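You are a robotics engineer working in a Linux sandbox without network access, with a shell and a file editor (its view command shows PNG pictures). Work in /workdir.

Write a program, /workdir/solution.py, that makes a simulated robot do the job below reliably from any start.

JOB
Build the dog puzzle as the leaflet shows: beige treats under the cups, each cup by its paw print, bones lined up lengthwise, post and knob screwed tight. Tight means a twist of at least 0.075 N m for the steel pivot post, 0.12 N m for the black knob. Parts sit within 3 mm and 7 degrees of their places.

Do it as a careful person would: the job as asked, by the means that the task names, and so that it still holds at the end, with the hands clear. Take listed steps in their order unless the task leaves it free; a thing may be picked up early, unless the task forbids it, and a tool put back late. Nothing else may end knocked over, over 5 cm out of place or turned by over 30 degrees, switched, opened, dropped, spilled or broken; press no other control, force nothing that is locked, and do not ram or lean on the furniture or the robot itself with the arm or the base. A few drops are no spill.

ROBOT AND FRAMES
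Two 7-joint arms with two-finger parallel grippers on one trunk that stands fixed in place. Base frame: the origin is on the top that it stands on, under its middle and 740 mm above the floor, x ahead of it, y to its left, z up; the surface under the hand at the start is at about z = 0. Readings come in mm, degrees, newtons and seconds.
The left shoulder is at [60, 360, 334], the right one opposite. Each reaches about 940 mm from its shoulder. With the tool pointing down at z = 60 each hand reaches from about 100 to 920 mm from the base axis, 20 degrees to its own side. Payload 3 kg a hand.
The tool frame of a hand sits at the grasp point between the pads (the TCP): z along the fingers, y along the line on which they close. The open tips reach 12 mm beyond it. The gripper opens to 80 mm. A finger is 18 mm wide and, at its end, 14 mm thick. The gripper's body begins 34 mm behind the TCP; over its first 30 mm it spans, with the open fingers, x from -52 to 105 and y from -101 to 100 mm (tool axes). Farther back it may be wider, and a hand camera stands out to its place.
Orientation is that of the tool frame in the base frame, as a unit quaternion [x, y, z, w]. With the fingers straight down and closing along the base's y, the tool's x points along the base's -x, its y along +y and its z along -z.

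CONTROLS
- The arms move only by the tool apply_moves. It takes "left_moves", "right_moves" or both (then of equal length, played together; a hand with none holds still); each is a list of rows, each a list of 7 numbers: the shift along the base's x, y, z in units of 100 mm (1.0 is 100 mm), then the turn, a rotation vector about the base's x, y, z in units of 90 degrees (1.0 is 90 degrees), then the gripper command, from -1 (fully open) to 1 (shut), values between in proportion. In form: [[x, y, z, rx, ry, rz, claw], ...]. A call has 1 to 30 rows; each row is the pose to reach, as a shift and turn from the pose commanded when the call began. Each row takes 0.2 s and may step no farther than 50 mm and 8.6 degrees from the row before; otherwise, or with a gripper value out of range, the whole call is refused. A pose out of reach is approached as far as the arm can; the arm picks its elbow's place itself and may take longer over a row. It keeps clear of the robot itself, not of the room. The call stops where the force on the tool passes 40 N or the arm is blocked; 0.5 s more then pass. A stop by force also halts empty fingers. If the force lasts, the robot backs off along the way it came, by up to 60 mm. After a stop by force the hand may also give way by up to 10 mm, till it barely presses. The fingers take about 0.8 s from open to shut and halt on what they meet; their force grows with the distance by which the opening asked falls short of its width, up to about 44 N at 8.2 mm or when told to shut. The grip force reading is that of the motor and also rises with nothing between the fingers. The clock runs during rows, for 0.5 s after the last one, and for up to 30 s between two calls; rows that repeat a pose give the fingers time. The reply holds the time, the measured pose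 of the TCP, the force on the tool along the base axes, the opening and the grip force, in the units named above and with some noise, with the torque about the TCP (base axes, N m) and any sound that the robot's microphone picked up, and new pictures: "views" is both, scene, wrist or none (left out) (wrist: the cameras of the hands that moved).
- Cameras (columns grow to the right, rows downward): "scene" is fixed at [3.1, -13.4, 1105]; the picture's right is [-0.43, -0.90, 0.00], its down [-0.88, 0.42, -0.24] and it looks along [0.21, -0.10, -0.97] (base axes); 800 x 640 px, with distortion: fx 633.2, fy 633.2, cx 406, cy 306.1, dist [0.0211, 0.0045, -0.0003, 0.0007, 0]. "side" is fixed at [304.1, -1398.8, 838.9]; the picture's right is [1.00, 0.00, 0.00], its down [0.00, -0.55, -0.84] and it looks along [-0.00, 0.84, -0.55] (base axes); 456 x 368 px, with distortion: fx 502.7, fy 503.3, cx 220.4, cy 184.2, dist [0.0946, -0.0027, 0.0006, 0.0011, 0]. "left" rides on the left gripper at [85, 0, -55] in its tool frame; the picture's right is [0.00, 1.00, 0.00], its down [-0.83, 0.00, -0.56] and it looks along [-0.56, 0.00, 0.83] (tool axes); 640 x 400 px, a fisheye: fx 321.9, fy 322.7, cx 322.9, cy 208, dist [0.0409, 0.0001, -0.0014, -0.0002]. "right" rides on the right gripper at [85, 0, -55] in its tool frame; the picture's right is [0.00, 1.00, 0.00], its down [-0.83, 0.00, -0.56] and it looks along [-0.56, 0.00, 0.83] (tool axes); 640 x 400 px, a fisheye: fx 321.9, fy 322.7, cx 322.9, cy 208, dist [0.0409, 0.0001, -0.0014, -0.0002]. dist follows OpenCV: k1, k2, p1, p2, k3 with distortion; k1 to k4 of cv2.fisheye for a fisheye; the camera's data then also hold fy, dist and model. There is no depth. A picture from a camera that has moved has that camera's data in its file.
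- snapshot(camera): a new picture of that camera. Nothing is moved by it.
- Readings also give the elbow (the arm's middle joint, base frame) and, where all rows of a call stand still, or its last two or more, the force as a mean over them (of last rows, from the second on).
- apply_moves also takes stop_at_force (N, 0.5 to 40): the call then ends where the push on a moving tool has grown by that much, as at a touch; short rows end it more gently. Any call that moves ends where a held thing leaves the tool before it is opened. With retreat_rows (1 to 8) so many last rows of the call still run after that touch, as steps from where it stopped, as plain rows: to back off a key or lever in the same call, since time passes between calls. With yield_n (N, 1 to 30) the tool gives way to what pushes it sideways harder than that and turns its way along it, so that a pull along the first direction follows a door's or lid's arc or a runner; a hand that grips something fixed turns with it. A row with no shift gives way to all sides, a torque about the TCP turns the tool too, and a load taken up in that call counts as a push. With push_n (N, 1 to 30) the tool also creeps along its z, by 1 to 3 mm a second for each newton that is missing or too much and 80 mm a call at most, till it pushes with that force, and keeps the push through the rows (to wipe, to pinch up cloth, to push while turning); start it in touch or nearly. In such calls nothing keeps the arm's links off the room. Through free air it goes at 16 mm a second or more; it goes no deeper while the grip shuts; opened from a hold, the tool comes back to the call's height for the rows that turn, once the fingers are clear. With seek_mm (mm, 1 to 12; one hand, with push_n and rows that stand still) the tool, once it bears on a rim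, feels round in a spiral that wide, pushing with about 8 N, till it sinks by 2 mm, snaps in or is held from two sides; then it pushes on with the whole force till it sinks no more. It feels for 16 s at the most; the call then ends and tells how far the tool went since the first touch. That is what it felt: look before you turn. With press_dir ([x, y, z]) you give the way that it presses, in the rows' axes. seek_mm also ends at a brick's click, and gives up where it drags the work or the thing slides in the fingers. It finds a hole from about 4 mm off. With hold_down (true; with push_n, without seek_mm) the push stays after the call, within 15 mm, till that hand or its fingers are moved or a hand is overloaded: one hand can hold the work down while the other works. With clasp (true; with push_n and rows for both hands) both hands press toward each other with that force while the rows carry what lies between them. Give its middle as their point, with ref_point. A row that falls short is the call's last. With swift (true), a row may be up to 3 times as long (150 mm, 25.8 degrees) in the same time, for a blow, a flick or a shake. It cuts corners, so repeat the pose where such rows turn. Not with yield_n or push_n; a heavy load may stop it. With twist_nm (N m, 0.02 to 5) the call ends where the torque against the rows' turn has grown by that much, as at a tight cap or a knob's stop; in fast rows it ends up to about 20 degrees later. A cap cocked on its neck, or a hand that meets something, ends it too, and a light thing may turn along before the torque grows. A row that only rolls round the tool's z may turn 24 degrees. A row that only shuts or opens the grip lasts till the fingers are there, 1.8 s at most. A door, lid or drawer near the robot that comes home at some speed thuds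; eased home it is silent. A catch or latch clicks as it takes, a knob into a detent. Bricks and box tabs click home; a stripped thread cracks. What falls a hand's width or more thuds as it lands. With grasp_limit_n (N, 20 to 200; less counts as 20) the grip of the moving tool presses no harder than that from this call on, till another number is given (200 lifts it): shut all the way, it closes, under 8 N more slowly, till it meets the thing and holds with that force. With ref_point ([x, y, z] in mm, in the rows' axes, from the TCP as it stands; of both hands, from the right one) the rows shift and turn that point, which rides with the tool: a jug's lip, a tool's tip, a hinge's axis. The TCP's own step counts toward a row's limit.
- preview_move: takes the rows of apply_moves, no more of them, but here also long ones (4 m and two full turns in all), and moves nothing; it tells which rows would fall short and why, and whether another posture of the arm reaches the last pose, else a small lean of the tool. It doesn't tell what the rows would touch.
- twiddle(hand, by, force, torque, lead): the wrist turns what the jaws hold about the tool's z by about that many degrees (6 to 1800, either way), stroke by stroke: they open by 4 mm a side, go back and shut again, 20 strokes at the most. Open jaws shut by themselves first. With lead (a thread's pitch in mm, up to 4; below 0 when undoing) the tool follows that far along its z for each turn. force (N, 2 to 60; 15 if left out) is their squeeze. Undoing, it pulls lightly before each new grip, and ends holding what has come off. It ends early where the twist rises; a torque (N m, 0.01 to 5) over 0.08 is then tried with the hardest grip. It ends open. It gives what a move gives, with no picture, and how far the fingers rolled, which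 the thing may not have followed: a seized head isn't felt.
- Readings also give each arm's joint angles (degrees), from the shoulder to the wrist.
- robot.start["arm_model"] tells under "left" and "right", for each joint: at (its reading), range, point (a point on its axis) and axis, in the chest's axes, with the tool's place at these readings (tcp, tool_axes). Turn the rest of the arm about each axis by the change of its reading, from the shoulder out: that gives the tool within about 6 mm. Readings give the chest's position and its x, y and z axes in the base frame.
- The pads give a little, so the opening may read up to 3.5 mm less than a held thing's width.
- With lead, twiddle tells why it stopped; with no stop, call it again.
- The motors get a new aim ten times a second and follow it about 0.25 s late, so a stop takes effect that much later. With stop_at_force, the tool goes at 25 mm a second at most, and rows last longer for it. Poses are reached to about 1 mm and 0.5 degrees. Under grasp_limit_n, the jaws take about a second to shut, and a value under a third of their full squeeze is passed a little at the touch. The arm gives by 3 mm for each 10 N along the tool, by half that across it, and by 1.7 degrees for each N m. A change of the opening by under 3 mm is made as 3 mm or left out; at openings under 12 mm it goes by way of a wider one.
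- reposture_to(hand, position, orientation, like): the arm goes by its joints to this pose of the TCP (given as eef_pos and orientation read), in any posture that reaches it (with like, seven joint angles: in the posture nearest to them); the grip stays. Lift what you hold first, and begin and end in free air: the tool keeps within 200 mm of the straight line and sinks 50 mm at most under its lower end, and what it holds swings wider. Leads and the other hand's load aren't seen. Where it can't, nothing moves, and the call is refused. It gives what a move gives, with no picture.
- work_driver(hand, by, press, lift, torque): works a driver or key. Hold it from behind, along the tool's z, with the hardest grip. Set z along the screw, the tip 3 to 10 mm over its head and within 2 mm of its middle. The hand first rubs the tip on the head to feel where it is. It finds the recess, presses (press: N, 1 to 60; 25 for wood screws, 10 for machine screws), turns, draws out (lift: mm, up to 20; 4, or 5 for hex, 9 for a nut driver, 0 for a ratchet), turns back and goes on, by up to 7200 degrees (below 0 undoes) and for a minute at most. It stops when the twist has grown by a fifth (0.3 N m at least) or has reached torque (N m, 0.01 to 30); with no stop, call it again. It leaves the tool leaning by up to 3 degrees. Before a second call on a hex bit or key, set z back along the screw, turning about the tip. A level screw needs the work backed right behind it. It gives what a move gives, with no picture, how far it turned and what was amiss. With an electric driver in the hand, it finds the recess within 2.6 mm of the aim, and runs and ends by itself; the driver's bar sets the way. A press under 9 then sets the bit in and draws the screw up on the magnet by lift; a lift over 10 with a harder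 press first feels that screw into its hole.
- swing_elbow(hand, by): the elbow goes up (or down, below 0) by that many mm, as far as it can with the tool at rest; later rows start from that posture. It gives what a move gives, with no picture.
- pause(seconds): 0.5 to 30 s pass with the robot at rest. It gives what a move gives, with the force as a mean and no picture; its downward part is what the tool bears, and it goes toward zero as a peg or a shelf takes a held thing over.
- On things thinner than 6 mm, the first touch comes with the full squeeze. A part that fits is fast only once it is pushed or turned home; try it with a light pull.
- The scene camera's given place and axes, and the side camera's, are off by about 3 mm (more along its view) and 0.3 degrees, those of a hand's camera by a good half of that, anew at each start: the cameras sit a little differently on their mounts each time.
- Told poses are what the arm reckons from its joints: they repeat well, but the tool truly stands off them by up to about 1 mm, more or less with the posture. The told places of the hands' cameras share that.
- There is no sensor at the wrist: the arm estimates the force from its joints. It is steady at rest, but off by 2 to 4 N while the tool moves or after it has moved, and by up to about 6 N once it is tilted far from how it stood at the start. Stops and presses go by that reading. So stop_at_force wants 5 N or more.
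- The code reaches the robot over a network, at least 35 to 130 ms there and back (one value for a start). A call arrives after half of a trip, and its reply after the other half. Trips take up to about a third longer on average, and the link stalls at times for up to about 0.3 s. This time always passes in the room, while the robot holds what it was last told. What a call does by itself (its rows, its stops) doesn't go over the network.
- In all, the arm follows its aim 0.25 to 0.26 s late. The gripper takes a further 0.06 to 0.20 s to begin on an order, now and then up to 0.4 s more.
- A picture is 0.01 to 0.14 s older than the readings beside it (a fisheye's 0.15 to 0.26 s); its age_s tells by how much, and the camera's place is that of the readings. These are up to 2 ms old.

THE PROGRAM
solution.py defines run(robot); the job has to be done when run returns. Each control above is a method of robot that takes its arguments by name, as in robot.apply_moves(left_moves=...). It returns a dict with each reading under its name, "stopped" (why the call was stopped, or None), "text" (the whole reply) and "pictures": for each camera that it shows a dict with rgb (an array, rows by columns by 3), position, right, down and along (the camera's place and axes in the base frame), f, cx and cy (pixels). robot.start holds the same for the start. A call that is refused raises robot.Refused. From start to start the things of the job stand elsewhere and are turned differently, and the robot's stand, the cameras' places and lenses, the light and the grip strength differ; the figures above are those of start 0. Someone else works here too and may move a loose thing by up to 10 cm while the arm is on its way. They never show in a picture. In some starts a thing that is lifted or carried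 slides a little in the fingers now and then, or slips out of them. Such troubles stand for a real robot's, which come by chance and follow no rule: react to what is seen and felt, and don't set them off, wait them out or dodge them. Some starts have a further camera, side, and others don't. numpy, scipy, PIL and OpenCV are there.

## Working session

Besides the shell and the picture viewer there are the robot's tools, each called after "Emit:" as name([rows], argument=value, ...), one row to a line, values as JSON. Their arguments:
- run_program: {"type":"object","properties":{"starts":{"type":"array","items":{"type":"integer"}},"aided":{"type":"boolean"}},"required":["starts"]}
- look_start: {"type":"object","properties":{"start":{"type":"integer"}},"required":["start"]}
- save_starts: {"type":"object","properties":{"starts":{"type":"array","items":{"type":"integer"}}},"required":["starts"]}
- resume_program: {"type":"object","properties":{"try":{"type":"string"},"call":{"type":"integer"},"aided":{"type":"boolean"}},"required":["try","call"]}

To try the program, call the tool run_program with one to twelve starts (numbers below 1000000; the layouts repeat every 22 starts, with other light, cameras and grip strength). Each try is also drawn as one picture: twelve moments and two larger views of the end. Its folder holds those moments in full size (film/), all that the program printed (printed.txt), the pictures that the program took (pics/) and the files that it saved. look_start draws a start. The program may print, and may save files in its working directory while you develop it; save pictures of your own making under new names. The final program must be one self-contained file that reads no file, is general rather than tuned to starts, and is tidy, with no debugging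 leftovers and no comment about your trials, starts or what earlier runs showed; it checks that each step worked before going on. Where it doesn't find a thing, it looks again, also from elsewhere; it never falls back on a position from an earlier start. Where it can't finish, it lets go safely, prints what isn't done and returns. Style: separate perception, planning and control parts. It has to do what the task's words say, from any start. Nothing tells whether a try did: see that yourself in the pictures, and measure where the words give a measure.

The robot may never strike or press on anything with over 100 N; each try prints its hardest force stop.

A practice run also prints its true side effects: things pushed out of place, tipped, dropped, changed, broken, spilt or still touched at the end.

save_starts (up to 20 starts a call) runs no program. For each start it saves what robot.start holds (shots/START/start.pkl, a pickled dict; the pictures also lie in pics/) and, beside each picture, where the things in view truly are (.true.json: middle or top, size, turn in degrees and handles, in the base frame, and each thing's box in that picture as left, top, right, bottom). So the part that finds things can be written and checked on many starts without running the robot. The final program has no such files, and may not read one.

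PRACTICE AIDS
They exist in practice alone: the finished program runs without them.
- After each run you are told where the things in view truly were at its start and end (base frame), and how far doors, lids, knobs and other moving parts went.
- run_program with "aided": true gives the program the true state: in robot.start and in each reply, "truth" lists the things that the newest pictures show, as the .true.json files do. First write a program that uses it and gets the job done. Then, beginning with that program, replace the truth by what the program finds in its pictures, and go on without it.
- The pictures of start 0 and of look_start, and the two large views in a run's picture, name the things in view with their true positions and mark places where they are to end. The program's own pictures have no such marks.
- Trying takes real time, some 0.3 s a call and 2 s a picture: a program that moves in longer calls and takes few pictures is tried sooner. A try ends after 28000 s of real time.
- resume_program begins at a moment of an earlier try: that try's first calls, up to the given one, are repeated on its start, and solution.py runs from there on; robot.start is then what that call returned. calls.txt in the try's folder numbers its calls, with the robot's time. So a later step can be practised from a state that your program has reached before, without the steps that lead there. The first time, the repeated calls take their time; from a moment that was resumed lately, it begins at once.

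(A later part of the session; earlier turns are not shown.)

Emit:
run_program(starts=[197,187,183,177,182,190,192,195,196,185,188,180], aided=true)

```text
start 197: the program crashed; ended at 658 s after 319 calls; force stops 0; side effects: none; picture: runs/038_start197/film.png
truly, at the start (base frame, mm): puzzle board middle [303.0, -211.0, 15.0], turned -100.0 degrees; beige dog treat middle [121.0, -50.0, 8.0], turned -70.0 degrees; red hiding cup middle [362.0, 225.0, 26.0], turned 112.0 degrees; beige dog treat middle [243.0, 52.0, 8.0], turned -114.0 degrees; blue hiding cup middle [278.0, 200.0, 26.0], turned 109.0 degrees; beige dog treat middle [370.0, -6.0, 8.0], turned -98.0 degrees; yellow hiding cup middle [568.0, -120.0, 26.0], turned -97.0 degrees; beige dog treat middle [222.0, 98.0, 8.0], turned -82.0 degrees; green hiding cup middle [554.0, 146.0, 26.0], turned -76.0 degrees; orange treat bone middle [132.0, -530.0, 11.0], turned 5.0 degrees; brown dog treat middle [439.0, 15.0, 8.0], turned -114.0 degrees; brown dog treat middle [315.0, 121.0, 8.0], turned 168.0 degrees; teal treat bone middle [276.0, -510.0, 11.0], turned -108.0 degrees; brown dog treat middle [567.0, 30.0, 8.0], turned -27.0 degrees; brown dog treat middle [424.0, 104.0, 8.0], turned 52.0 degrees; white cover bone middle [447.0, -526.0, 8.0], turned -1.0 degrees
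truly, at the end (base frame, mm): puzzle board middle [303.0, -210.0, 15.0], turned -100.0 degrees; red hiding cup middle [283.0, -82.0, 49.0], turned 19.0 degrees; blue hiding cup middle [365.0, -96.0, 49.0], turned 114.0 degrees; beige dog treat middle [282.0, -83.0, 22.0], turned -107.0 degrees; yellow hiding cup middle [240.0, -323.0, 49.0], turned -167.0 degrees; green hiding cup middle [323.0, -338.0, 49.0], turned -121.0 degrees; orange treat bone middle [132.0, -530.0, 11.0], turned 5.0 degrees; brown dog treat middle [439.0, 15.0, 8.0], turned -114.0 degrees; brown dog treat middle [315.0, 121.0, 8.0], turned 168.0 degrees; teal treat bone middle [276.0, -510.0, 11.0], turned -108.0 degrees; brown dog treat middle [567.0, 30.0, 8.0], turned -27.0 degrees; brown dog treat middle [424.0, 104.0, 8.0], turned 52.0 degrees; white cover bone middle [447.0, -526.0, 8.0], turned -1.0 degrees; grey spacer middle [303.0, -209.0, 38.0], turned 95.0 degrees; brass collar middle [514.0, -232.0, 8.0], turned 111.0 degrees; steel pivot post middle [303.0, -210.0, 73.0], turned -142.0 degrees
the part slipped out of the fingers
the part slipped out of the fingers
the right arm has no clear way
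the right arm has no clear way
the right arm has no clear way
the right arm has no clear way
no arm can take the orange bone where it lies
no arm can take the orange bone where it lies
Not done: orange bone, brown treat, brown treat, teal bone, brown treat, brown treat, white bone, collar, knob
Traceback (most recent call last):
  File "solution.py", line 2158, in run
    open('log.txt', 'w').write('\n'.join(_LOG) + '\n'); _pickle.dump(_REC, open('rec.pkl', 'wb')); _pickle.dump(_CHECK, open('check.pkl', 'wb'))
                                                                                                   ~~~~~~~~~~~~^^^^^^^^^^^^^^^^^^^^^^^^^^^^^^^^^
_pickle.PicklingError: Can't pickle <class '<run_path>.Kind'>: import of module '<run_path>' failed

start 187: the program crashed; ended at 1007 s after 413 calls; force stops 0; side effects: none; picture: runs/038_start187/film.png
truly, at the start (base frame, mm): puzzle board middle [298.0, -208.0, 15.0], turned -91.0 degrees; beige dog treat middle [131.0, -45.0, 8.0], turned 70.0 degrees; red hiding cup middle [331.0, 187.0, 26.0], turned 28.0 degrees; beige dog treat middle [43.0, 71.0, 8.0], turned 13.0 degrees; blue hiding cup middle [222.0, 123.0, 26.0], turned 39.0 degrees; beige dog treat middle [169.0, 9.0, 8.0], turned -104.0 degrees; yellow hiding cup middle [438.0, -132.0, 26.0], turned -46.0 degrees; beige dog treat middle [222.0, 7.0, 8.0], turned -148.0 degrees; green hiding cup middle [519.0, 124.0, 26.0], turned -27.0 degrees; orange treat bone middle [189.0, -471.0, 11.0], turned 33.0 degrees; brown dog treat middle [432.0, -61.0, 8.0], turned -31.0 degrees; brown dog treat middle [475.0, 38.0, 8.0], turned 127.0 degrees; teal treat bone middle [314.0, -533.0, 11.0], turned -95.0 degrees; brown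 dog treat middle [327.0, 52.0, 8.0], turned -77.0 degrees; brown dog treat middle [366.0, 108.0, 8.0], turned -92.0 degrees; white cover bone middle [441.0, -531.0, 8.0], turned -77.0 degrees
truly, at the end (base frame, mm): puzzle board middle [298.0, -208.0, 15.0], turned -91.0 degrees; beige dog treat middle [254.0, -330.0, 22.0], turned 100.0 degrees; red hiding cup middle [258.0, -85.0, 49.0], turned 57.0 degrees; blue hiding cup middle [341.0, -85.0, 49.0], turned 24.0 degrees; beige dog treat middle [342.0, -86.0, 22.0], turned -59.0 degrees; yellow hiding cup middle [255.0, -329.0, 49.0], turned -108.0 degrees; beige dog treat middle [257.0, -85.0, 22.0], turned -132.0 degrees; green hiding cup middle [339.0, -331.0, 49.0], turned -13.0 degrees; orange treat bone middle [298.0, -208.0, 56.0], turned -90.0 degrees; brown dog treat middle [299.0, -158.0, 57.0], turned -75.0 degrees; brown dog treat middle [299.0, -157.0, 78.0], turned 115.0 degrees; teal treat bone middle [298.0, -208.0, 77.0], turned 89.0 degrees; brown dog treat middle [298.0, -258.0, 56.0], turned -19.0 degrees; brown dog treat middle [297.0, -258.0, 77.0], turned -121.0 degrees; white cover bone middle [299.0, -208.0, 95.0], turned -91.0 degrees; grey spacer middle [298.0, -208.0, 38.0], turned -135.0 degrees
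the part slipped out of the fingers
the right arm was stopped: stopped in row 6 (right hand): the arm was blocked (arm near the robot's body); the commanded pose is now the measured one
Traceback (most recent call last):
  File "solution.py", line 2158, in run
    open('log.txt', 'w').write('\n'.join(_LOG) + '\n'); _pickle.dump(_REC, open('rec.pkl', 'wb')); _pickle.dump(_CHECK, open('check.pkl', 'wb'))
                                                                                                   ~~~~~~~~~~~~^^^^^^^^^^^^^^^^^^^^^^^^^^^^^^^^^
_pickle.PicklingError: Can't pickle <class '<run_path>.Kind'>: import of module '<run_path>' failed

start 183: the program ran to its end; ended at 865 s after 354 calls; force stops 0; side effects: none; picture: runs/038_start183/film.png
truly, at the start (base frame, mm): puzzle board middle [286.0, -121.0, 15.0], turned -83.0 degrees; beige dog treat middle [206.0, 158.0, 8.0], turned 178.0 degrees; red hiding cup middle [319.0, 326.0, 26.0], turned -21.0 degrees; beige dog treat middle [250.0, 235.0, 8.0], turned -174.0 degrees; blue hiding cup middle [148.0, 216.0, 26.0], turned 173.0 degrees; beige dog treat middle [291.0, 84.0, 8.0], turned -115.0 degrees; yellow hiding cup middle [440.0, -27.0, 26.0], turned -77.0 degrees; beige dog treat middle [431.0, 74.0, 8.0], turned -73.0 degrees; green hiding cup middle [528.0, 230.0, 26.0], turned -138.0 degrees; orange treat bone middle [181.0, -475.0, 11.0], turned 162.0 degrees; brown dog treat middle [241.0, 111.0, 8.0], turned -89.0 degrees; brown dog treat middle [344.0, 96.0, 8.0], turned -101.0 degrees; teal treat bone middle [340.0, -443.0, 11.0], turned -100.0 degrees; brown dog treat middle [496.0, 132.0, 8.0], turned 174.0 degrees; brown dog treat middle [300.0, 205.0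, 8.0], turned -55.0 degrees; white cover bone middle [435.0, -436.0, 8.0], turned 85.0 degrees
truly, at the end (base frame, mm): puzzle board middle [285.0, -120.0, 15.0], turned -83.0 degrees; beige dog treat middle [258.0, -247.0, 22.0], turned -115.0 degrees; red hiding cup middle [229.0, -4.0, 49.0], turned 45.0 degrees; beige dog treat middle [342.0, -236.0, 22.0], turned -152.0 degrees; blue hiding cup middle [312.0, 6.0, 49.0], turned 164.0 degrees; beige dog treat middle [229.0, -4.0, 22.0], turned -92.0 degrees; yellow hiding cup middle [258.0, -247.0, 49.0], turned -85.0 degrees; beige dog treat middle [312.0, 6.0, 22.0], turned -53.0 degrees; green hiding cup middle [341.0, -236.0, 49.0], turned -146.0 degrees; orange treat bone middle [285.0, -120.0, 56.0], turned -81.0 degrees; brown dog treat middle [292.0, -171.0, 57.0], turned -157.0 degrees; brown dog treat middle [277.0, -70.0, 56.0], turned -91.0 degrees; teal treat bone middle [285.0, -121.0, 76.0], turned 97.0 degrees; brown dog treat middle [291.0, -170.0, 78.0], turned 165.0 degrees; brown dog treat middle [279.0, -71.0, 77.0], turned -48.0 degrees; white cover bone middle [286.0, -120.0, 94.0], turned 97.0 degrees

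start 177: the program crashed; ended at 922 s after 374 calls; force stops 0; side effects: none; picture: runs/038_start177/film.png
truly, at the start (base frame, mm): puzzle board middle [279.0, -220.0, 15.0], turned -95.0 degrees; beige dog treat middle [160.0, 55.0, 8.0], turned 12.0 degrees; red hiding cup middle [317.0, 238.0, 26.0], turned -97.0 degrees; beige dog treat middle [166.0, 4.0, 8.0], turned 159.0 degrees; blue hiding cup middle [125.0, 117.0, 26.0], turned -77.0 degrees; beige dog treat middle [264.0, -12.0, 8.0], turned -146.0 degrees; yellow hiding cup middle [479.0, -77.0, 26.0], turned -14.0 degrees; beige dog treat middle [255.0, 98.0, 8.0], turned -68.0 degrees; green hiding cup middle [626.0, 59.0, 26.0], turned 128.0 degrees; orange treat bone middle [150.0, -521.0, 11.0], turned 31.0 degrees; brown dog treat middle [358.0, 42.0, 8.0], turned -84.0 degrees; brown dog treat middle [377.0, 143.0, 8.0], turned 88.0 degrees; teal treat bone middle [338.0, -493.0, 11.0], turned -98.0 degrees; brown dog treat middle [470.0, 5.0, 8.0], turned -148.0 degrees; brown dog treat middle [500.0, 74.0, 8.0], turned 145.0 degrees; white cover bone middle [448.0, -507.0, 8.0], turned -68.0 degrees
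truly, at the end (base frame, mm): puzzle board middle [278.0, -219.0, 15.0], turned -95.0 degrees; beige dog treat middle [225.0, -337.0, 22.0], turned 66.0 degrees; red hiding cup middle [248.0, -94.0, 49.0], turned -177.0 degrees; beige dog treat middle [332.0, -102.0, 22.0], turned 154.0 degrees; blue hiding cup middle [332.0, -102.0, 49.0], turned -158.0 degrees; beige dog treat middle [247.0, -93.0, 22.0], turned -146.0 degrees; yellow hiding cup middle [226.0, -337.0, 49.0], turned -78.0 degrees; beige dog treat middle [309.0, -345.0, 22.0], turned 3.0 degrees; green hiding cup middle [309.0, -345.0, 49.0], turned 48.0 degrees; orange treat bone middle [278.0, -219.0, 56.0], turned 85.0 degrees; brown dog treat middle [281.0, -170.0, 56.0], turned -134.0 degrees; brown dog treat middle [284.0, -168.0, 77.0], turned 22.0 degrees; teal treat bone middle [279.0, -219.0, 77.0], turned 84.0 degrees; brown dog treat middle [274.0, -268.0, 57.0], turned -93.0 degrees; brown dog treat middle [274.0, -269.0, 78.0], turned 80.0 degrees; white cover bone middle [279.0, -220.0, 95.0], turned -95.0 degrees
Traceback (most recent call last):
  File "solution.py", line 2158, in run
    open('log.txt', 'w').write('\n'.join(_LOG) + '\n'); _pickle.dump(_REC, open('rec.pkl', 'wb')); _pickle.dump(_CHECK, open('check.pkl', 'wb'))
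                                                                                                   ~~~~~~~~~~~~^^^^^^^^^^^^^^^^^^^^^^^^^^^^^^^^^
_pickle.PicklingError: Can't pickle <class '<run_path>.Kind'>: import of module '<run_path>' failed

start 182: the program crashed; ended at 1205 s after 478 calls; force stops 2, the hardest at 78 N; side effects: none; picture: runs/038_start182/film.png
truly, at the start (base frame, mm): puzzle board middle [285.0, -228.0, 15.0], turned -80.0 degrees; beige dog treat middle [180.0, 17.0, 8.0], turned -89.0 degrees; red hiding cup middle [328.0, 164.0, 26.0], turned -161.0 degrees; beige dog treat middle [372.0, -23.0, 8.0], turned 85.0 degrees; blue hiding cup middle [184.0, 182.0, 26.0], turned -113.0 degrees; beige dog treat middle [383.0, 45.0, 8.0], turned -89.0 degrees; yellow hiding cup middle [441.0, -250.0, 26.0], turned -15.0 degrees; beige dog treat middle [256.0, 15.0, 8.0], turned -114.0 degrees; green hiding cup middle [413.0, 233.0, 26.0], turned 114.0 degrees; orange treat bone middle [111.0, -509.0, 11.0], turned -126.0 degrees; brown dog treat middle [436.0, -24.0, 8.0], turned -36.0 degrees; brown dog treat middle [342.0, 100.0, 8.0], turned -99.0 degrees; teal treat bone middle [286.0, -523.0, 11.0], turned -99.0 degrees; brown dog treat middle [487.0, -176.0, 8.0], turned 107.0 degrees; brown dog treat middle [477.0, 27.0, 8.0], turned 28.0 degrees; white cover bone middle [452.0, -482.0, 8.0], turned 24.0 degrees
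truly, at the end (base frame, mm): puzzle board middle [285.0, -229.0, 15.0], turned -81.0 degrees; beige dog treat middle [180.0, 17.0, 8.0], turned -89.0 degrees; red hiding cup middle [222.0, -115.0, 49.0], turned -172.0 degrees; beige dog treat middle [306.0, -101.0, 22.0], turned 80.0 degrees; blue hiding cup middle [306.0, -101.0, 49.0], turned -104.0 degrees; beige dog treat middle [264.0, -356.0, 22.0], turned -156.0 degrees; yellow hiding cup middle [264.0, -356.0, 49.0], turned -51.0 degrees; green hiding cup middle [347.0, -342.0, 49.0], turned 153.0 degrees; orange treat bone middle [285.0, -228.0, 56.0], turned 100.0 degrees; brown dog treat middle [294.0, -276.0, 57.0], turned 16.0 degrees; brown dog treat middle [277.0, -176.0, 77.0], turned -90.0 degrees; teal treat bone middle [285.0, -228.0, 77.0], turned 99.0 degrees; brown dog treat middle [278.0, -179.0, 56.0], turned 56.0 degrees; brown dog treat middle [293.0, -278.0, 78.0], turned 20.0 degrees; white cover bone middle [284.0, -228.0, 95.0], turned 100.0 degrees; grey spacer middle [285.0, -228.0, 38.0], turned -22.0 degrees
the left arm has no clear way
the right arm was stopped: stopped (right hand): the arm was blocked; the commanded pose is now the measured one
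the right arm was stopped: stopped (right hand): the force on the tool passed its limit at 78 N (the readings are from after the stop); the commanded pose is now the measured one
the right arm was stopped: stopped (right hand): the force on the tool passed its limit at 62 N (the readings are from after the stop); the commanded pose is now the measured one
no arm can take the beige treat where it lies
no arm can take the beige treat where it lies
Traceback (most recent call last):
  File "solution.py", line 2158, in run
    open('log.txt', 'w').write('\n'.join(_LOG) + '\n'); _pickle.dump(_REC, open('rec.pkl', 'wb')); _pickle.dump(_CHECK, open('check.pkl', 'wb'))
                                                                                                   ~~~~~~~~~~~~^^^^^^^^^^^^^^^^^^^^^^^^^^^^^^^^^
_pickle.PicklingError: Can't pickle <class '<run_path>.Kind'>: import of module '<run_path>' failed

start 190: the program crashed; ended at 933 s after 386 calls; force stops 0; side effects: none; picture: runs/038_start190/film.png
truly, at the start (base frame, mm): puzzle board middle [321.0, -222.0, 15.0], turned -87.0 degrees; beige dog treat middle [128.0, -30.0, 8.0], turned 141.0 degrees; red hiding cup middle [386.0, 220.0, 26.0], turned 109.0 degrees; beige dog treat middle [201.0, 8.0, 8.0], turned -27.0 degrees; blue hiding cup middle [163.0, 113.0, 26.0], turned 33.0 degrees; beige dog treat middle [169.0, -85.0, 8.0], turned -173.0 degrees; yellow hiding cup middle [498.0, -168.0, 26.0], turned 177.0 degrees; beige dog treat middle [260.0, 4.0, 8.0], turned 14.0 degrees; green hiding cup middle [504.0, 37.0, 26.0], turned 149.0 degrees; orange treat bone middle [151.0, -487.0, 11.0], turned 130.0 degrees; brown dog treat middle [471.0, -101.0, 8.0], turned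 -86.0 degrees; brown dog treat middle [398.0, 12.0, 8.0], turned 78.0 degrees; teal treat bone middle [298.0, -499.0, 11.0], turned -118.0 degrees; brown dog treat middle [570.0, -153.0, 8.0], turned 37.0 degrees; brown dog treat middle [492.0, 144.0, 8.0], turned -13.0 degrees; white cover bone middle [463.0, -462.0, 8.0], turned -5.0 degrees
truly, at the end (base frame, mm): puzzle board middle [321.0, -222.0, 15.0], turned -87.0 degrees; beige dog treat middle [286.0, -345.0, 22.0], turned -173.0 degrees; red hiding cup middle [272.0, -102.0, 49.0], turned 66.0 degrees; beige dog treat middle [369.0, -342.0, 22.0], turned 52.0 degrees; blue hiding cup middle [356.0, -98.0, 49.0], turned -24.0 degrees; beige dog treat middle [274.0, -102.0, 22.0], turned -156.0 degrees; yellow hiding cup middle [286.0, -346.0, 49.0], turned 134.0 degrees; beige dog treat middle [357.0, -97.0, 22.0], turned 33.0 degrees; green hiding cup middle [370.0, -341.0, 49.0], turned 167.0 degrees; orange treat bone middle [321.0, -222.0, 56.0], turned 93.0 degrees; brown dog treat middle [318.0, -172.0, 56.0], turned -128.0 degrees; brown dog treat middle [318.0, -171.0, 77.0], turned 81.0 degrees; teal treat bone middle [321.0, -221.0, 77.0], turned 93.0 degrees; brown dog treat middle [324.0, -272.0, 57.0], turned 98.0 degrees; white cover bone middle [322.0, -221.0, 95.0], turned 93.0 degrees; grey spacer middle [322.0, -222.0, 38.0], turned -57.0 degrees
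the part slipped out of the fingers
Traceback (most recent call last):
  File "solution.py", line 2158, in run
    open('log.txt', 'w').write('\n'.join(_LOG) + '\n'); _pickle.dump(_REC, open('rec.pkl', 'wb')); _pickle.dump(_CHECK, open('check.pkl', 'wb'))
                                                                                                   ~~~~~~~~~~~~^^^^^^^^^^^^^^^^^^^^^^^^^^^^^^^^^
_pickle.PicklingError: Can't pickle <class '<run_path>.Kind'>: import of module '<run_path>' failed

start 192: the program ran to its end; ended at 950 s after 391 calls; force stops 0; side effects: none; picture: runs/038_start192/film.png
truly, at the start (base frame, mm): puzzle board middle [264.0, -210.0, 15.0], turned 73.0 degrees; beige dog treat middle [173.0, 53.0, 8.0], turned 105.0 degrees; red hiding cup middle [294.0, 252.0, 26.0], turned 28.0 degrees; beige dog treat middle [140.0, 101.0, 8.0], turned 69.0 degrees; blue hiding cup middle [87.0, 175.0, 26.0], turned 76.0 degrees; beige dog treat middle [231.0, 4.0, 8.0], turned 82.0 degrees; yellow hiding cup middle [454.0, -152.0, 26.0], turned 105.0 degrees; beige dog treat middle [250.0, 94.0, 8.0], turned -45.0 degrees; green hiding cup middle [416.0, 285.0, 26.0], turned 81.0 degrees; orange treat bone middle [122.0, -500.0, 11.0], turned -118.0 degrees; brown dog treat middle [321.0, 15.0, 8.0], turned -96.0 degrees; brown dog treat middle [344.0, 81.0, 8.0], turned -111.0 degrees; teal treat bone middle [281.0, -491.0, 11.0], turned -100.0 degrees; brown dog treat middle [473.0, 30.0, 8.0], turned -113.0 degrees; brown dog treat middle [462.0, 110.0, 8.0], turned 137.0 degrees; white cover bone middle [386.0, -560.0, 8.0], turned -88.0 degrees
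truly, at the end (base frame, mm): puzzle board middle [263.0, -210.0, 15.0], turned 73.0 degrees; red hiding cup middle [268.0, -339.0, 49.0], turned 86.0 degrees; blue hiding cup middle [187.0, -315.0, 49.0], turned 164.0 degrees; beige dog treat middle [269.0, -339.0, 22.0], turned 110.0 degrees; yellow hiding cup middle [339.0, -106.0, 49.0], turned 60.0 degrees; beige dog treat middle [339.0, -106.0, 22.0], turned -62.0 degrees; green hiding cup middle [258.0, -81.0, 49.0], turned 5.0 degrees; orange treat bone middle [264.0, -210.0, 56.0], turned 74.0 degrees; brown dog treat middle [250.0, -259.0, 57.0], turned -143.0 degrees; brown dog treat middle [279.0, -162.0, 56.0], turned 158.0 degrees; teal treat bone middle [264.0, -210.0, 77.0], turned 73.0 degrees; brown dog treat middle [249.0, -259.0, 78.0], turned -151.0 degrees; brown dog treat middle [279.0, -161.0, 77.0], turned 74.0 degrees; white cover bone middle [263.0, -210.0, 95.0], turned 73.0 degrees; grey spacer middle [263.0, -209.0, 38.0], turned 152.0 degrees; brass collar middle [264.0, -210.0, 110.0], turned -4.0 degrees
the yellow cup isn't between the fingers

start 195: the program crashed; ended at 1068 s after 443 calls; force stops 1, the hardest at 40 N; side effects: none; picture: runs/038_start195/film.png
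truly, at the start (base frame, mm): puzzle board middle [286.0, -190.0, 15.0], turned -95.0 degrees; beige dog treat middle [125.0, -104.0, 8.0], turned -68.0 degrees; red hiding cup middle [330.0, 240.0, 26.0], turned 13.0 degrees; beige dog treat middle [198.0, 89.0, 8.0], turned 87.0 degrees; blue hiding cup middle [167.0, 206.0, 26.0], turned -98.0 degrees; beige dog treat middle [266.0, 26.0, 8.0], turned -99.0 degrees; yellow hiding cup middle [490.0, -173.0, 26.0], turned -154.0 degrees; beige dog treat middle [249.0, 141.0, 8.0], turned 169.0 degrees; green hiding cup middle [555.0, 184.0, 26.0], turned 54.0 degrees; orange treat bone middle [200.0, -478.0, 11.0], turned -129.0 degrees; brown dog treat middle [408.0, 37.0, 8.0], turned -98.0 degrees; brown dog treat middle [395.0, 103.0, 8.0], turned -91.0 degrees; teal treat bone middle [309.0, -499.0, 11.0], turned -91.0 degrees; brown dog treat middle [600.0, -122.0, 8.0], turned -147.0 degrees; brown dog treat middle [490.0, 18.0, 8.0], turned 114.0 degrees; white cover bone middle [444.0, -571.0, 8.0], turned 59.0 degrees
truly, at the end (base frame, mm): puzzle board middle [286.0, -189.0, 15.0], turned -95.0 degrees; red hiding cup middle [254.0, -64.0, 49.0], turned 68.0 degrees; beige dog treat middle [337.0, -70.0, 22.0], turned 38.0 degrees; blue hiding cup middle [338.0, -71.0, 49.0], turned -103.0 degrees; beige dog treat middle [254.0, -64.0, 22.0], turned -91.0 degrees; yellow hiding cup middle [234.0, -306.0, 49.0], turned 126.0 degrees; beige dog treat middle [319.0, -314.0, 22.0], turned -104.0 degrees; green hiding cup middle [318.0, -313.0, 49.0], turned -11.0 degrees; orange treat bone middle [286.0, -189.0, 56.0], turned -95.0 degrees; brown dog treat middle [291.0, -139.0, 56.0], turned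 -164.0 degrees; brown dog treat middle [290.0, -136.0, 77.0], turned -139.0 degrees; teal treat bone middle [286.0, -189.0, 76.0], turned 85.0 degrees; brown dog treat middle [281.0, -238.0, 78.0], turned 163.0 degrees; brown dog treat middle [282.0, -239.0, 57.0], turned 169.0 degrees; white cover bone middle [286.0, -188.0, 94.0], turned 85.0 degrees; grey spacer middle [285.0, -189.0, 38.0], turned -151.0 degrees
the right arm was stopped: stopped (right hand): the force on the tool passed its limit at 40 N (the readings are from after the stop); the commanded pose is now the measured one
the left hand was held up on its way down
Traceback (most recent call last):
  File "solution.py", line 2158, in run
    open('log.txt', 'w').write('\n'.join(_LOG) + '\n'); _pickle.dump(_REC, open('rec.pkl', 'wb')); _pickle.dump(_CHECK, open('check.pkl', 'wb'))
                                                                                                   ~~~~~~~~~~~~^^^^^^^^^^^^^^^^^^^^^^^^^^^^^^^^^
_pickle.PicklingError: Can't pickle <class '<run_path>.Kind'>: import of module '<run_path>' failed

start 196: the program crashed; ended at 1566 s after 628 calls; force stops 0; side effects: none; picture: runs/038_start196/film.png
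truly, at the start (base frame, mm): puzzle board middle [323.0, -21.0, 15.0], turned -92.0 degrees; beige dog treat middle [202.0, 205.0, 8.0], turned -115.0 degrees; red hiding cup middle [460.0, 469.0, 26.0], turned 16.0 degrees; beige dog treat middle [114.0, 224.0, 8.0], turned -20.0 degrees; blue hiding cup middle [348.0, 353.0, 26.0], turned 153.0 degrees; beige dog treat middle [282.0, 220.0, 8.0], turned -72.0 degrees; yellow hiding cup middle [458.0, 149.0, 26.0], turned -77.0 degrees; beige dog treat middle [178.0, 298.0, 8.0], turned -95.0 degrees; green hiding cup middle [566.0, 267.0, 26.0], turned 1.0 degrees; orange treat bone middle [179.0, -256.0, 11.0], turned 164.0 degrees; brown dog treat middle [385.0, 174.0, 8.0], turned 78.0 degrees; brown dog treat middle [340.0, 254.0, 8.0], turned 90.0 degrees; teal treat bone middle [310.0, -305.0, 11.0], turned -83.0 degrees; brown dog treat middle [572.0, 195.0, 8.0], turned -35.0 degrees; brown dog treat middle [435.0, 290.0, 8.0], turned -65.0 degrees; white cover bone middle [412.0, -300.0, 8.0], turned -110.0 degrees
truly, at the end (base frame, mm): puzzle board middle [322.0, -21.0, 15.0], turned -92.0 degrees; red hiding cup middle [285.0, 103.0, 49.0], turned -175.0 degrees; beige dog treat middle [114.0, 224.0, 8.0], turned -20.0 degrees; blue hiding cup middle [370.0, 100.0, 49.0], turned -165.0 degrees; beige dog treat middle [285.0, 103.0, 22.0], turned -89.0 degrees; yellow hiding cup middle [275.0, -141.0, 49.0], turned -80.0 degrees; beige dog treat middle [178.0, 298.0, 8.0], turned -95.0 degrees; green hiding cup middle [359.0, -145.0, 49.0], turned -1.0 degrees; orange treat bone middle [323.0, -20.0, 56.0], turned -92.0 degrees; brown dog treat middle [325.0, 31.0, 57.0], turned -59.0 degrees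; brown dog treat middle [321.0, -71.0, 56.0], turned -167.0 degrees; teal treat bone middle [322.0, -21.0, 77.0], turned -95.0 degrees; brown dog treat middle [317.0, -71.0, 77.0], turned -39.0 degrees; brown dog treat middle [326.0, 30.0, 78.0], turned -115.0 degrees; white cover bone middle [323.0, -21.0, 95.0], turned -92.0 degrees; grey spacer middle [322.0, -21.0, 38.0], turned -116.0 degrees
the left hand was held up on its way down
the left hand was held up on its way down
no arm can take the beige treat where it lies
no arm can take the beige treat where it lies
no arm can take the beige treat where it lies
no arm can take the beige treat where it lies
no arm can take the beige treat where it lies
no arm can take the beige treat where it lies
no arm can take the beige treat where it lies
no arm can take the beige treat where it lies
no arm can take the beige treat where it lies
no arm can take the beige treat where it lies
no orange bone is in sight
no orange bone is in sight
no orange bone is in sight
no orange bone is in sight
Traceback (most recent call last):
  File "solution.py", line 2158, in run
    open('log.txt', 'w').write('\n'.join(_LOG) + '\n'); _pickle.dump(_REC, open('rec.pkl', 'wb')); _pickle.dump(_CHECK, open('check.pkl', 'wb'))
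                                                                                                   ~~~~~~~~~~~~^^^^^^^^^^^^^^^^^^^^^^^^^^^^^^^^^
_pickle.PicklingError: Can't pickle <class '<run_path>.Kind'>: import of module '<run_path>' failed

start 185: the program ran to its end; ended at 988 s after 384 calls; force stops 0; side effects: none; picture: runs/038_start185/film.png
truly, at the start (base frame, mm): puzzle board middle [284.0, 186.0, 15.0], turned 96.0 degrees; beige dog treat middle [165.0, 387.0, 8.0], turned -107.0 degrees; red hiding cup middle [351.0, 670.0, 26.0], turned 18.0 degrees; beige dog treat middle [314.0, 522.0, 8.0], turned 87.0 degrees; blue hiding cup middle [211.0, 555.0, 26.0], turned -111.0 degrees; beige dog treat middle [272.0, 395.0, 8.0], turned 32.0 degrees; yellow hiding cup middle [463.0, 346.0, 26.0], turned 100.0 degrees; beige dog treat middle [239.0, 448.0, 8.0], turned -70.0 degrees; green hiding cup middle [595.0, 529.0, 26.0], turned -156.0 degrees; orange treat bone middle [122.0, -106.0, 11.0], turned -98.0 degrees; brown dog treat middle [381.0, 392.0, 8.0], turned -105.0 degrees; brown dog treat middle [438.0, 451.0, 8.0], turned 166.0 degrees; teal treat bone middle [322.0, -114.0, 11.0], turned -111.0 degrees; brown dog treat middle [501.0, 463.0, 8.0], turned -94.0 degrees; brown dog treat middle [324.0, 441.0, 8.0], turned 28.0 degrees; white cover bone middle [431.0, -178.0, 8.0], turned -79.0 degrees
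truly, at the end (base frame, mm): puzzle board middle [284.0, 186.0, 15.0], turned 96.0 degrees; beige dog treat middle [229.0, 303.0, 22.0], turned -87.0 degrees; red hiding cup middle [337.0, 68.0, 49.0], turned -51.0 degrees; beige dog treat middle [338.0, 69.0, 22.0], turned -88.0 degrees; blue hiding cup middle [255.0, 59.0, 49.0], turned -135.0 degrees; beige dog treat middle [254.0, 60.0, 22.0], turned -67.0 degrees; yellow hiding cup middle [313.0, 312.0, 49.0], turned 133.0 degrees; beige dog treat middle [313.0, 311.0, 22.0], turned -50.0 degrees; green hiding cup middle [229.0, 303.0, 49.0], turned -120.0 degrees; orange treat bone middle [283.0, 186.0, 56.0], turned -84.0 degrees; brown dog treat middle [289.0, 136.0, 57.0], turned -160.0 degrees; brown dog treat middle [289.0, 135.0, 78.0], turned 110.0 degrees; teal treat bone middle [284.0, 186.0, 77.0], turned -84.0 degrees; brown dog treat middle [278.0, 237.0, 77.0], turned -43.0 degrees; brown dog treat middle [277.0, 237.0, 56.0], turned -115.0 degrees; white cover bone middle [284.0, 186.0, 95.0], turned -84.0 degrees

start 188: the program ran to its end; ended at 937 s after 373 calls; force stops 1, the hardest at 40 N; side effects: none; picture: runs/038_start188/film.png
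truly, at the start (base frame, mm): puzzle board middle [305.0, 190.0, 15.0], turned -90.0 degrees; beige dog treat middle [177.0, 327.0, 8.0], turned -55.0 degrees; red hiding cup middle [348.0, 604.0, 26.0], turned 112.0 degrees; beige dog treat middle [195.0, 508.0, 8.0], turned -141.0 degrees; blue hiding cup middle [231.0, 593.0, 26.0], turned 146.0 degrees; beige dog treat middle [282.0, 460.0, 8.0], turned -82.0 degrees; yellow hiding cup middle [472.0, 282.0, 26.0], turned -12.0 degrees; beige dog treat middle [224.0, 425.0, 8.0], turned -110.0 degrees; green hiding cup middle [473.0, 597.0, 26.0], turned -95.0 degrees; orange treat bone middle [157.0, -70.0, 11.0], turned -21.0 degrees; brown dog treat middle [416.0, 398.0, 8.0], turned 157.0 degrees; brown dog treat middle [344.0, 521.0, 8.0], turned 135.0 degrees; teal treat bone middle [288.0, -92.0, 11.0], turned -90.0 degrees; brown dog treat middle [581.0, 287.0, 8.0], turned 101.0 degrees; brown dog treat middle [473.0, 397.0, 8.0], turned -77.0 degrees; white cover bone middle [455.0, -164.0, 8.0], turned 81.0 degrees
truly, at the end (base frame, mm): puzzle board middle [305.0, 190.0, 15.0], turned -90.0 degrees; beige dog treat middle [348.0, 67.0, 22.0], turned -67.0 degrees; red hiding cup middle [262.0, 312.0, 49.0], turned 127.0 degrees; beige dog treat middle [349.0, 311.0, 22.0], turned -125.0 degrees; blue hiding cup middle [346.0, 311.0, 49.0], turned 101.0 degrees; beige dog treat middle [262.0, 313.0, 22.0], turned 55.0 degrees; yellow hiding cup middle [263.0, 68.0, 49.0], turned -103.0 degrees; beige dog treat middle [262.0, 67.0, 22.0], turned -49.0 degrees; green hiding cup middle [346.0, 67.0, 49.0], turned -170.0 degrees; orange treat bone middle [305.0, 189.0, 56.0], turned -91.0 degrees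; brown dog treat middle [306.0, 240.0, 57.0], turned -174.0 degrees; brown dog treat middle [304.0, 139.0, 78.0], turned 32.0 degrees; teal treat bone middle [304.0, 190.0, 77.0], turned -90.0 degrees; brown dog treat middle [305.0, 138.0, 57.0], turned -169.0 degrees; white cover bone middle [304.0, 190.0, 94.0], turned 90.0 degrees; grey spacer middle [304.0, 190.0, 38.0], turned 156.0 degrees
the left arm was stopped: stopped (left hand): the force on the tool passed its limit at 40 N (the readings are from after the stop); the commanded pose is now the measured one

start 180: the program ran to its end; ended at 948 s after 379 calls; force stops 0; side effects: none; picture: runs/038_start180/film.png
truly, at the start (base frame, mm): puzzle board middle [257.0, 181.0, 15.0], turned 89.0 degrees; beige dog treat middle [188.0, 377.0, 8.0], turned 138.0 degrees; red hiding cup middle [318.0, 570.0, 26.0], turned -77.0 degrees; beige dog treat middle [149.0, 477.0, 8.0], turned -141.0 degrees; blue hiding cup middle [132.0, 587.0, 26.0], turned 16.0 degrees; beige dog treat middle [241.0, 419.0, 8.0], turned -47.0 degrees; yellow hiding cup middle [425.0, 359.0, 26.0], turned -111.0 degrees; beige dog treat middle [283.0, 481.0, 8.0], turned -108.0 degrees; green hiding cup middle [532.0, 568.0, 26.0], turned 165.0 degrees; orange treat bone middle [210.0, -105.0, 11.0], turned 80.0 degrees; brown dog treat middle [357.0, 391.0, 8.0], turned -80.0 degrees; brown dog treat middle [356.0, 439.0, 8.0], turned 144.0 degrees; teal treat bone middle [305.0, -137.0, 11.0], turned -98.0 degrees; brown dog treat middle [516.0, 343.0, 8.0], turned 75.0 degrees; brown dog treat middle [452.0, 542.0, 8.0], turned -93.0 degrees; white cover bone middle [434.0, -200.0, 8.0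], turned -31.0 degrees
truly, at the end (base frame, mm): puzzle board middle [257.0, 180.0, 15.0], turned 89.0 degrees; beige dog treat middle [217.0, 302.0, 22.0], turned 63.0 degrees; red hiding cup middle [297.0, 59.0, 49.0], turned 132.0 degrees; blue hiding cup middle [213.0, 59.0, 49.0], turned -90.0 degrees; beige dog treat middle [212.0, 58.0, 22.0], turned 27.0 degrees; yellow hiding cup middle [301.0, 301.0, 49.0], turned -67.0 degrees; beige dog treat middle [297.0, 57.0, 22.0], turned -124.0 degrees; green hiding cup middle [216.0, 303.0, 49.0], turned -166.0 degrees; orange treat bone middle [257.0, 181.0, 56.0], turned 89.0 degrees; brown dog treat middle [254.0, 131.0, 57.0], turned -52.0 degrees; brown dog treat middle [257.0, 231.0, 56.0], turned -24.0 degrees; teal treat bone middle [257.0, 180.0, 77.0], turned -91.0 degrees; brown dog treat middle [255.0, 129.0, 78.0], turned 133.0 degrees; brown dog treat middle [257.0, 231.0, 77.0], turned -168.0 degrees; white cover bone middle [257.0, 180.0, 95.0], turned 89.0 degrees; grey spacer middle [257.0, 181.0, 38.0], turned 88.0 degrees
```

```bash
cd /workdir && cat dev/harness.py && cat mk.sh && wc -l src/*.py
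```

```text
# ---------------- dev harness (not part of the final program) ----------------
import pickle as _pickle, time as _time, traceback as _tb
_LOG = []; _REC = []; _STATE = {'n': 0, 't': 0}
def _fmt(v):
    if isinstance(v, (np.ndarray, list, tuple)):
        try: return '[' + ' '.join(f'{float(x):.1f}' for x in np.ravel(v)) + ']'
        except Exception: return str(v)
    if isinstance(v, (float, np.floating)): return f'{v:.2f}'
    return str(v)
def note(*a):
    _LOG.append(f"#{_STATE['n']} t{_STATE['t']:.0f} " + ' '.join(_fmt(v) for v in a))
class _Rec:
    def __init__(s, r): s._r = r; s.start = r.start; s.Refused = r.Refused; _REC.append(('start', None, s._slim(r.start)))
    def _slim(s, rep):
        d = dict(rep); d['pictures'] = {c: {k: v for k, v in p.items() if k != 'rgb'} for c, p in (rep.get('pictures') or {}).items()}
        return d
    def __getattr__(s, name):
        f = getattr(s._r, name)
        def g(**kw):
            _STATE['n'] += 1
            try: rep = f(**kw)
            except s.Refused as e:
                _REC.append((name, kw, str(e))); note('REFUSED', name, str(e)[:200]); raise
            _STATE['t'] = rep.get('time_s', _STATE['t']); _REC.append((name, kw, s._slim(rep)))
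            if name == 'preview_move' and 'every row' not in rep['text']: note('   pv:', rep['text'][:230])
            if name == 'apply_moves' and rep.get('stopped') and 'stop_at_force' not in kw: note('   stopped:', rep['stopped'])
            if 'left the tool' in str(rep.get('stopped')):
                side = kw.get('hand') or ('left' if 'left_moves' in kw else 'right')
                note('SLIP', name, side, rep[side + '_eef_pos'], 'from', [r for _, _, r in _REC[:-1] if isinstance(r, dict) and 'time_s' in r and side + '_eef_pos' in r][-1][side + '_eef_pos'], 'w', rep[side + '_gripper_width'])
            for t in rep.get('truth') or []:
                key = (t['name'], tuple(np.round(np.array(t['centre']) / 10)))
                if t.get('tilt', 0) > 12 and key not in _TILTED and t['centre'][2] < 70: _TILTED.add(key); note('TILTED', t['name'], t['centre'], t['tilt'], t['yaw'])
            return rep
        return g
_TILTED = set()
_KINDS = {k.name: k for k in (*LOOSE_KINDS, POST, BOARD)}
_CHECK = []
def _plain(v):
    if isinstance(v, Part): return ('PART', {k: _plain(x) for k, x in vars(v).items()})
    if isinstance(v, Kind): return ('KIND', v.name)
    if isinstance(v, list): return [_plain(x) for x in v]
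    return v.copy() if isinstance(v, np.ndarray) else v
def _rich(v):
    if isinstance(v, tuple) and len(v) == 2 and isinstance(v[0], str):
        return _KINDS[v[1]] if v[0] == 'KIND' else Part(**{k: _rich(x) for k, x in v[1].items()})
    return [_rich(x) for x in v] if isinstance(v, list) else v
def _restore(b, c):
    b.world = World(np.eye(4), 0, None); vars(b.world).update({k: _rich(v) for k, v in c['world'].items()}); b.cups = _rich(c['cups']); b.planner = Planner(b.world, b.arms)
    for a, d in zip(b.arms, c['arms']): vars(a).update(d)
_fit = Builder.fit; _STATE['step'] = 0; _STATE['from'] = 0; _STATE['to'] = 99
def _fit_saved(self, seat):
    k = _STATE['step']; _STATE['step'] += 1
    if not _STATE['from'] <= k <= _STATE['to']: return
    _CHECK.append(dict(step=k, call=_STATE['n'], world={a: _plain(v) for a, v in vars(self.world).items()}, cups=_plain(list(self.cups)),
                       arms=[{a: getattr(arm, a) for a in ('aim', 'opening', 'mount', 'cast')} for arm in self.arms], start=_STATE['start']))
    note('STEP', k, seat.kind.name)
    try: return _fit(self, seat)
    except Setback as e:
        if seat.kind.shape not in (TREAT, CUP) or self.load: raise
        note('FAILED', e)
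Builder.fit = _fit_saved
def _run(robot):
    _STATE['start'] = _REC[0][2]
    if RESUME:
        c = [c for c in _pickle.load(open(f'/workdir/runs/{RESUME[0]}/check.pkl', 'rb')) if c['step'] == RESUME[1]][0]
        now = robot.start; robot.start = _STATE['start'] = c['start']; _STATE['from'] = RESUME[1]; _STATE['to'] = (RESUME + (99,))[2]
        _REC[0] = ('start', None, dict(c['start'], pictures=_REC[0][2]['pictures'])); _REC.extend([('skipped', None, {})] * c['call']); _STATE['n'] = c['call']
        def survey(self, attempt):
            self.body.readings = now; _restore(self, c)
            for a in self.arms: note('calib', a.side, a.mount)
        Builder.survey = survey
    _run0(robot)
_run0 = run
def run(robot):
    t0 = _time.time(); c0 = _time.process_time()
    import builtins
    def _print(*a): note('PRINT', *a); builtins.print(*a)
    globals()['print'] = _print
    try: _run(_Rec(robot))
    except Exception:
        note('CRASH', _tb.format_exc()); builtins.print('CRASH', _tb.format_exc()[-400:])
    note('END real', _time.time() - t0, 'cpu', _time.process_time() - c0)
    open('log.txt', 'w').write('\n'.join(_LOG) + '\n'); _pickle.dump(_REC, open('rec.pkl', 'wb')); _pickle.dump(_CHECK, open('check.pkl', 'wb'))

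#!/bin/sh
# ./mk.sh [TRY STEP [LAST_STEP]]  (resume from a checkpoint)
cd /workdir && cat src/a_parts.py src/b_see.py src/c_kin.py src/d_plan.py src/e_control.py src/f_job.py > tmp/core.py && cat tmp/core.py dev/harness.py > solution.py
if [ -n "$1" ]; then echo "RESUME = ('$1', $2, ${3:-99})" >> solution.py; grep "STEP $2 " runs/$1/log.txt; else echo "RESUME = None" >> solution.py; fi
python3 -c "import solution" && wc -l tmp/core.py
   320 src/a_parts.py
   457 src/b_see.py
   174 src/c_kin.py
   421 src/d_plan.py
   198 src/e_control.py
   503 src/f_job.py
  2073 total
```

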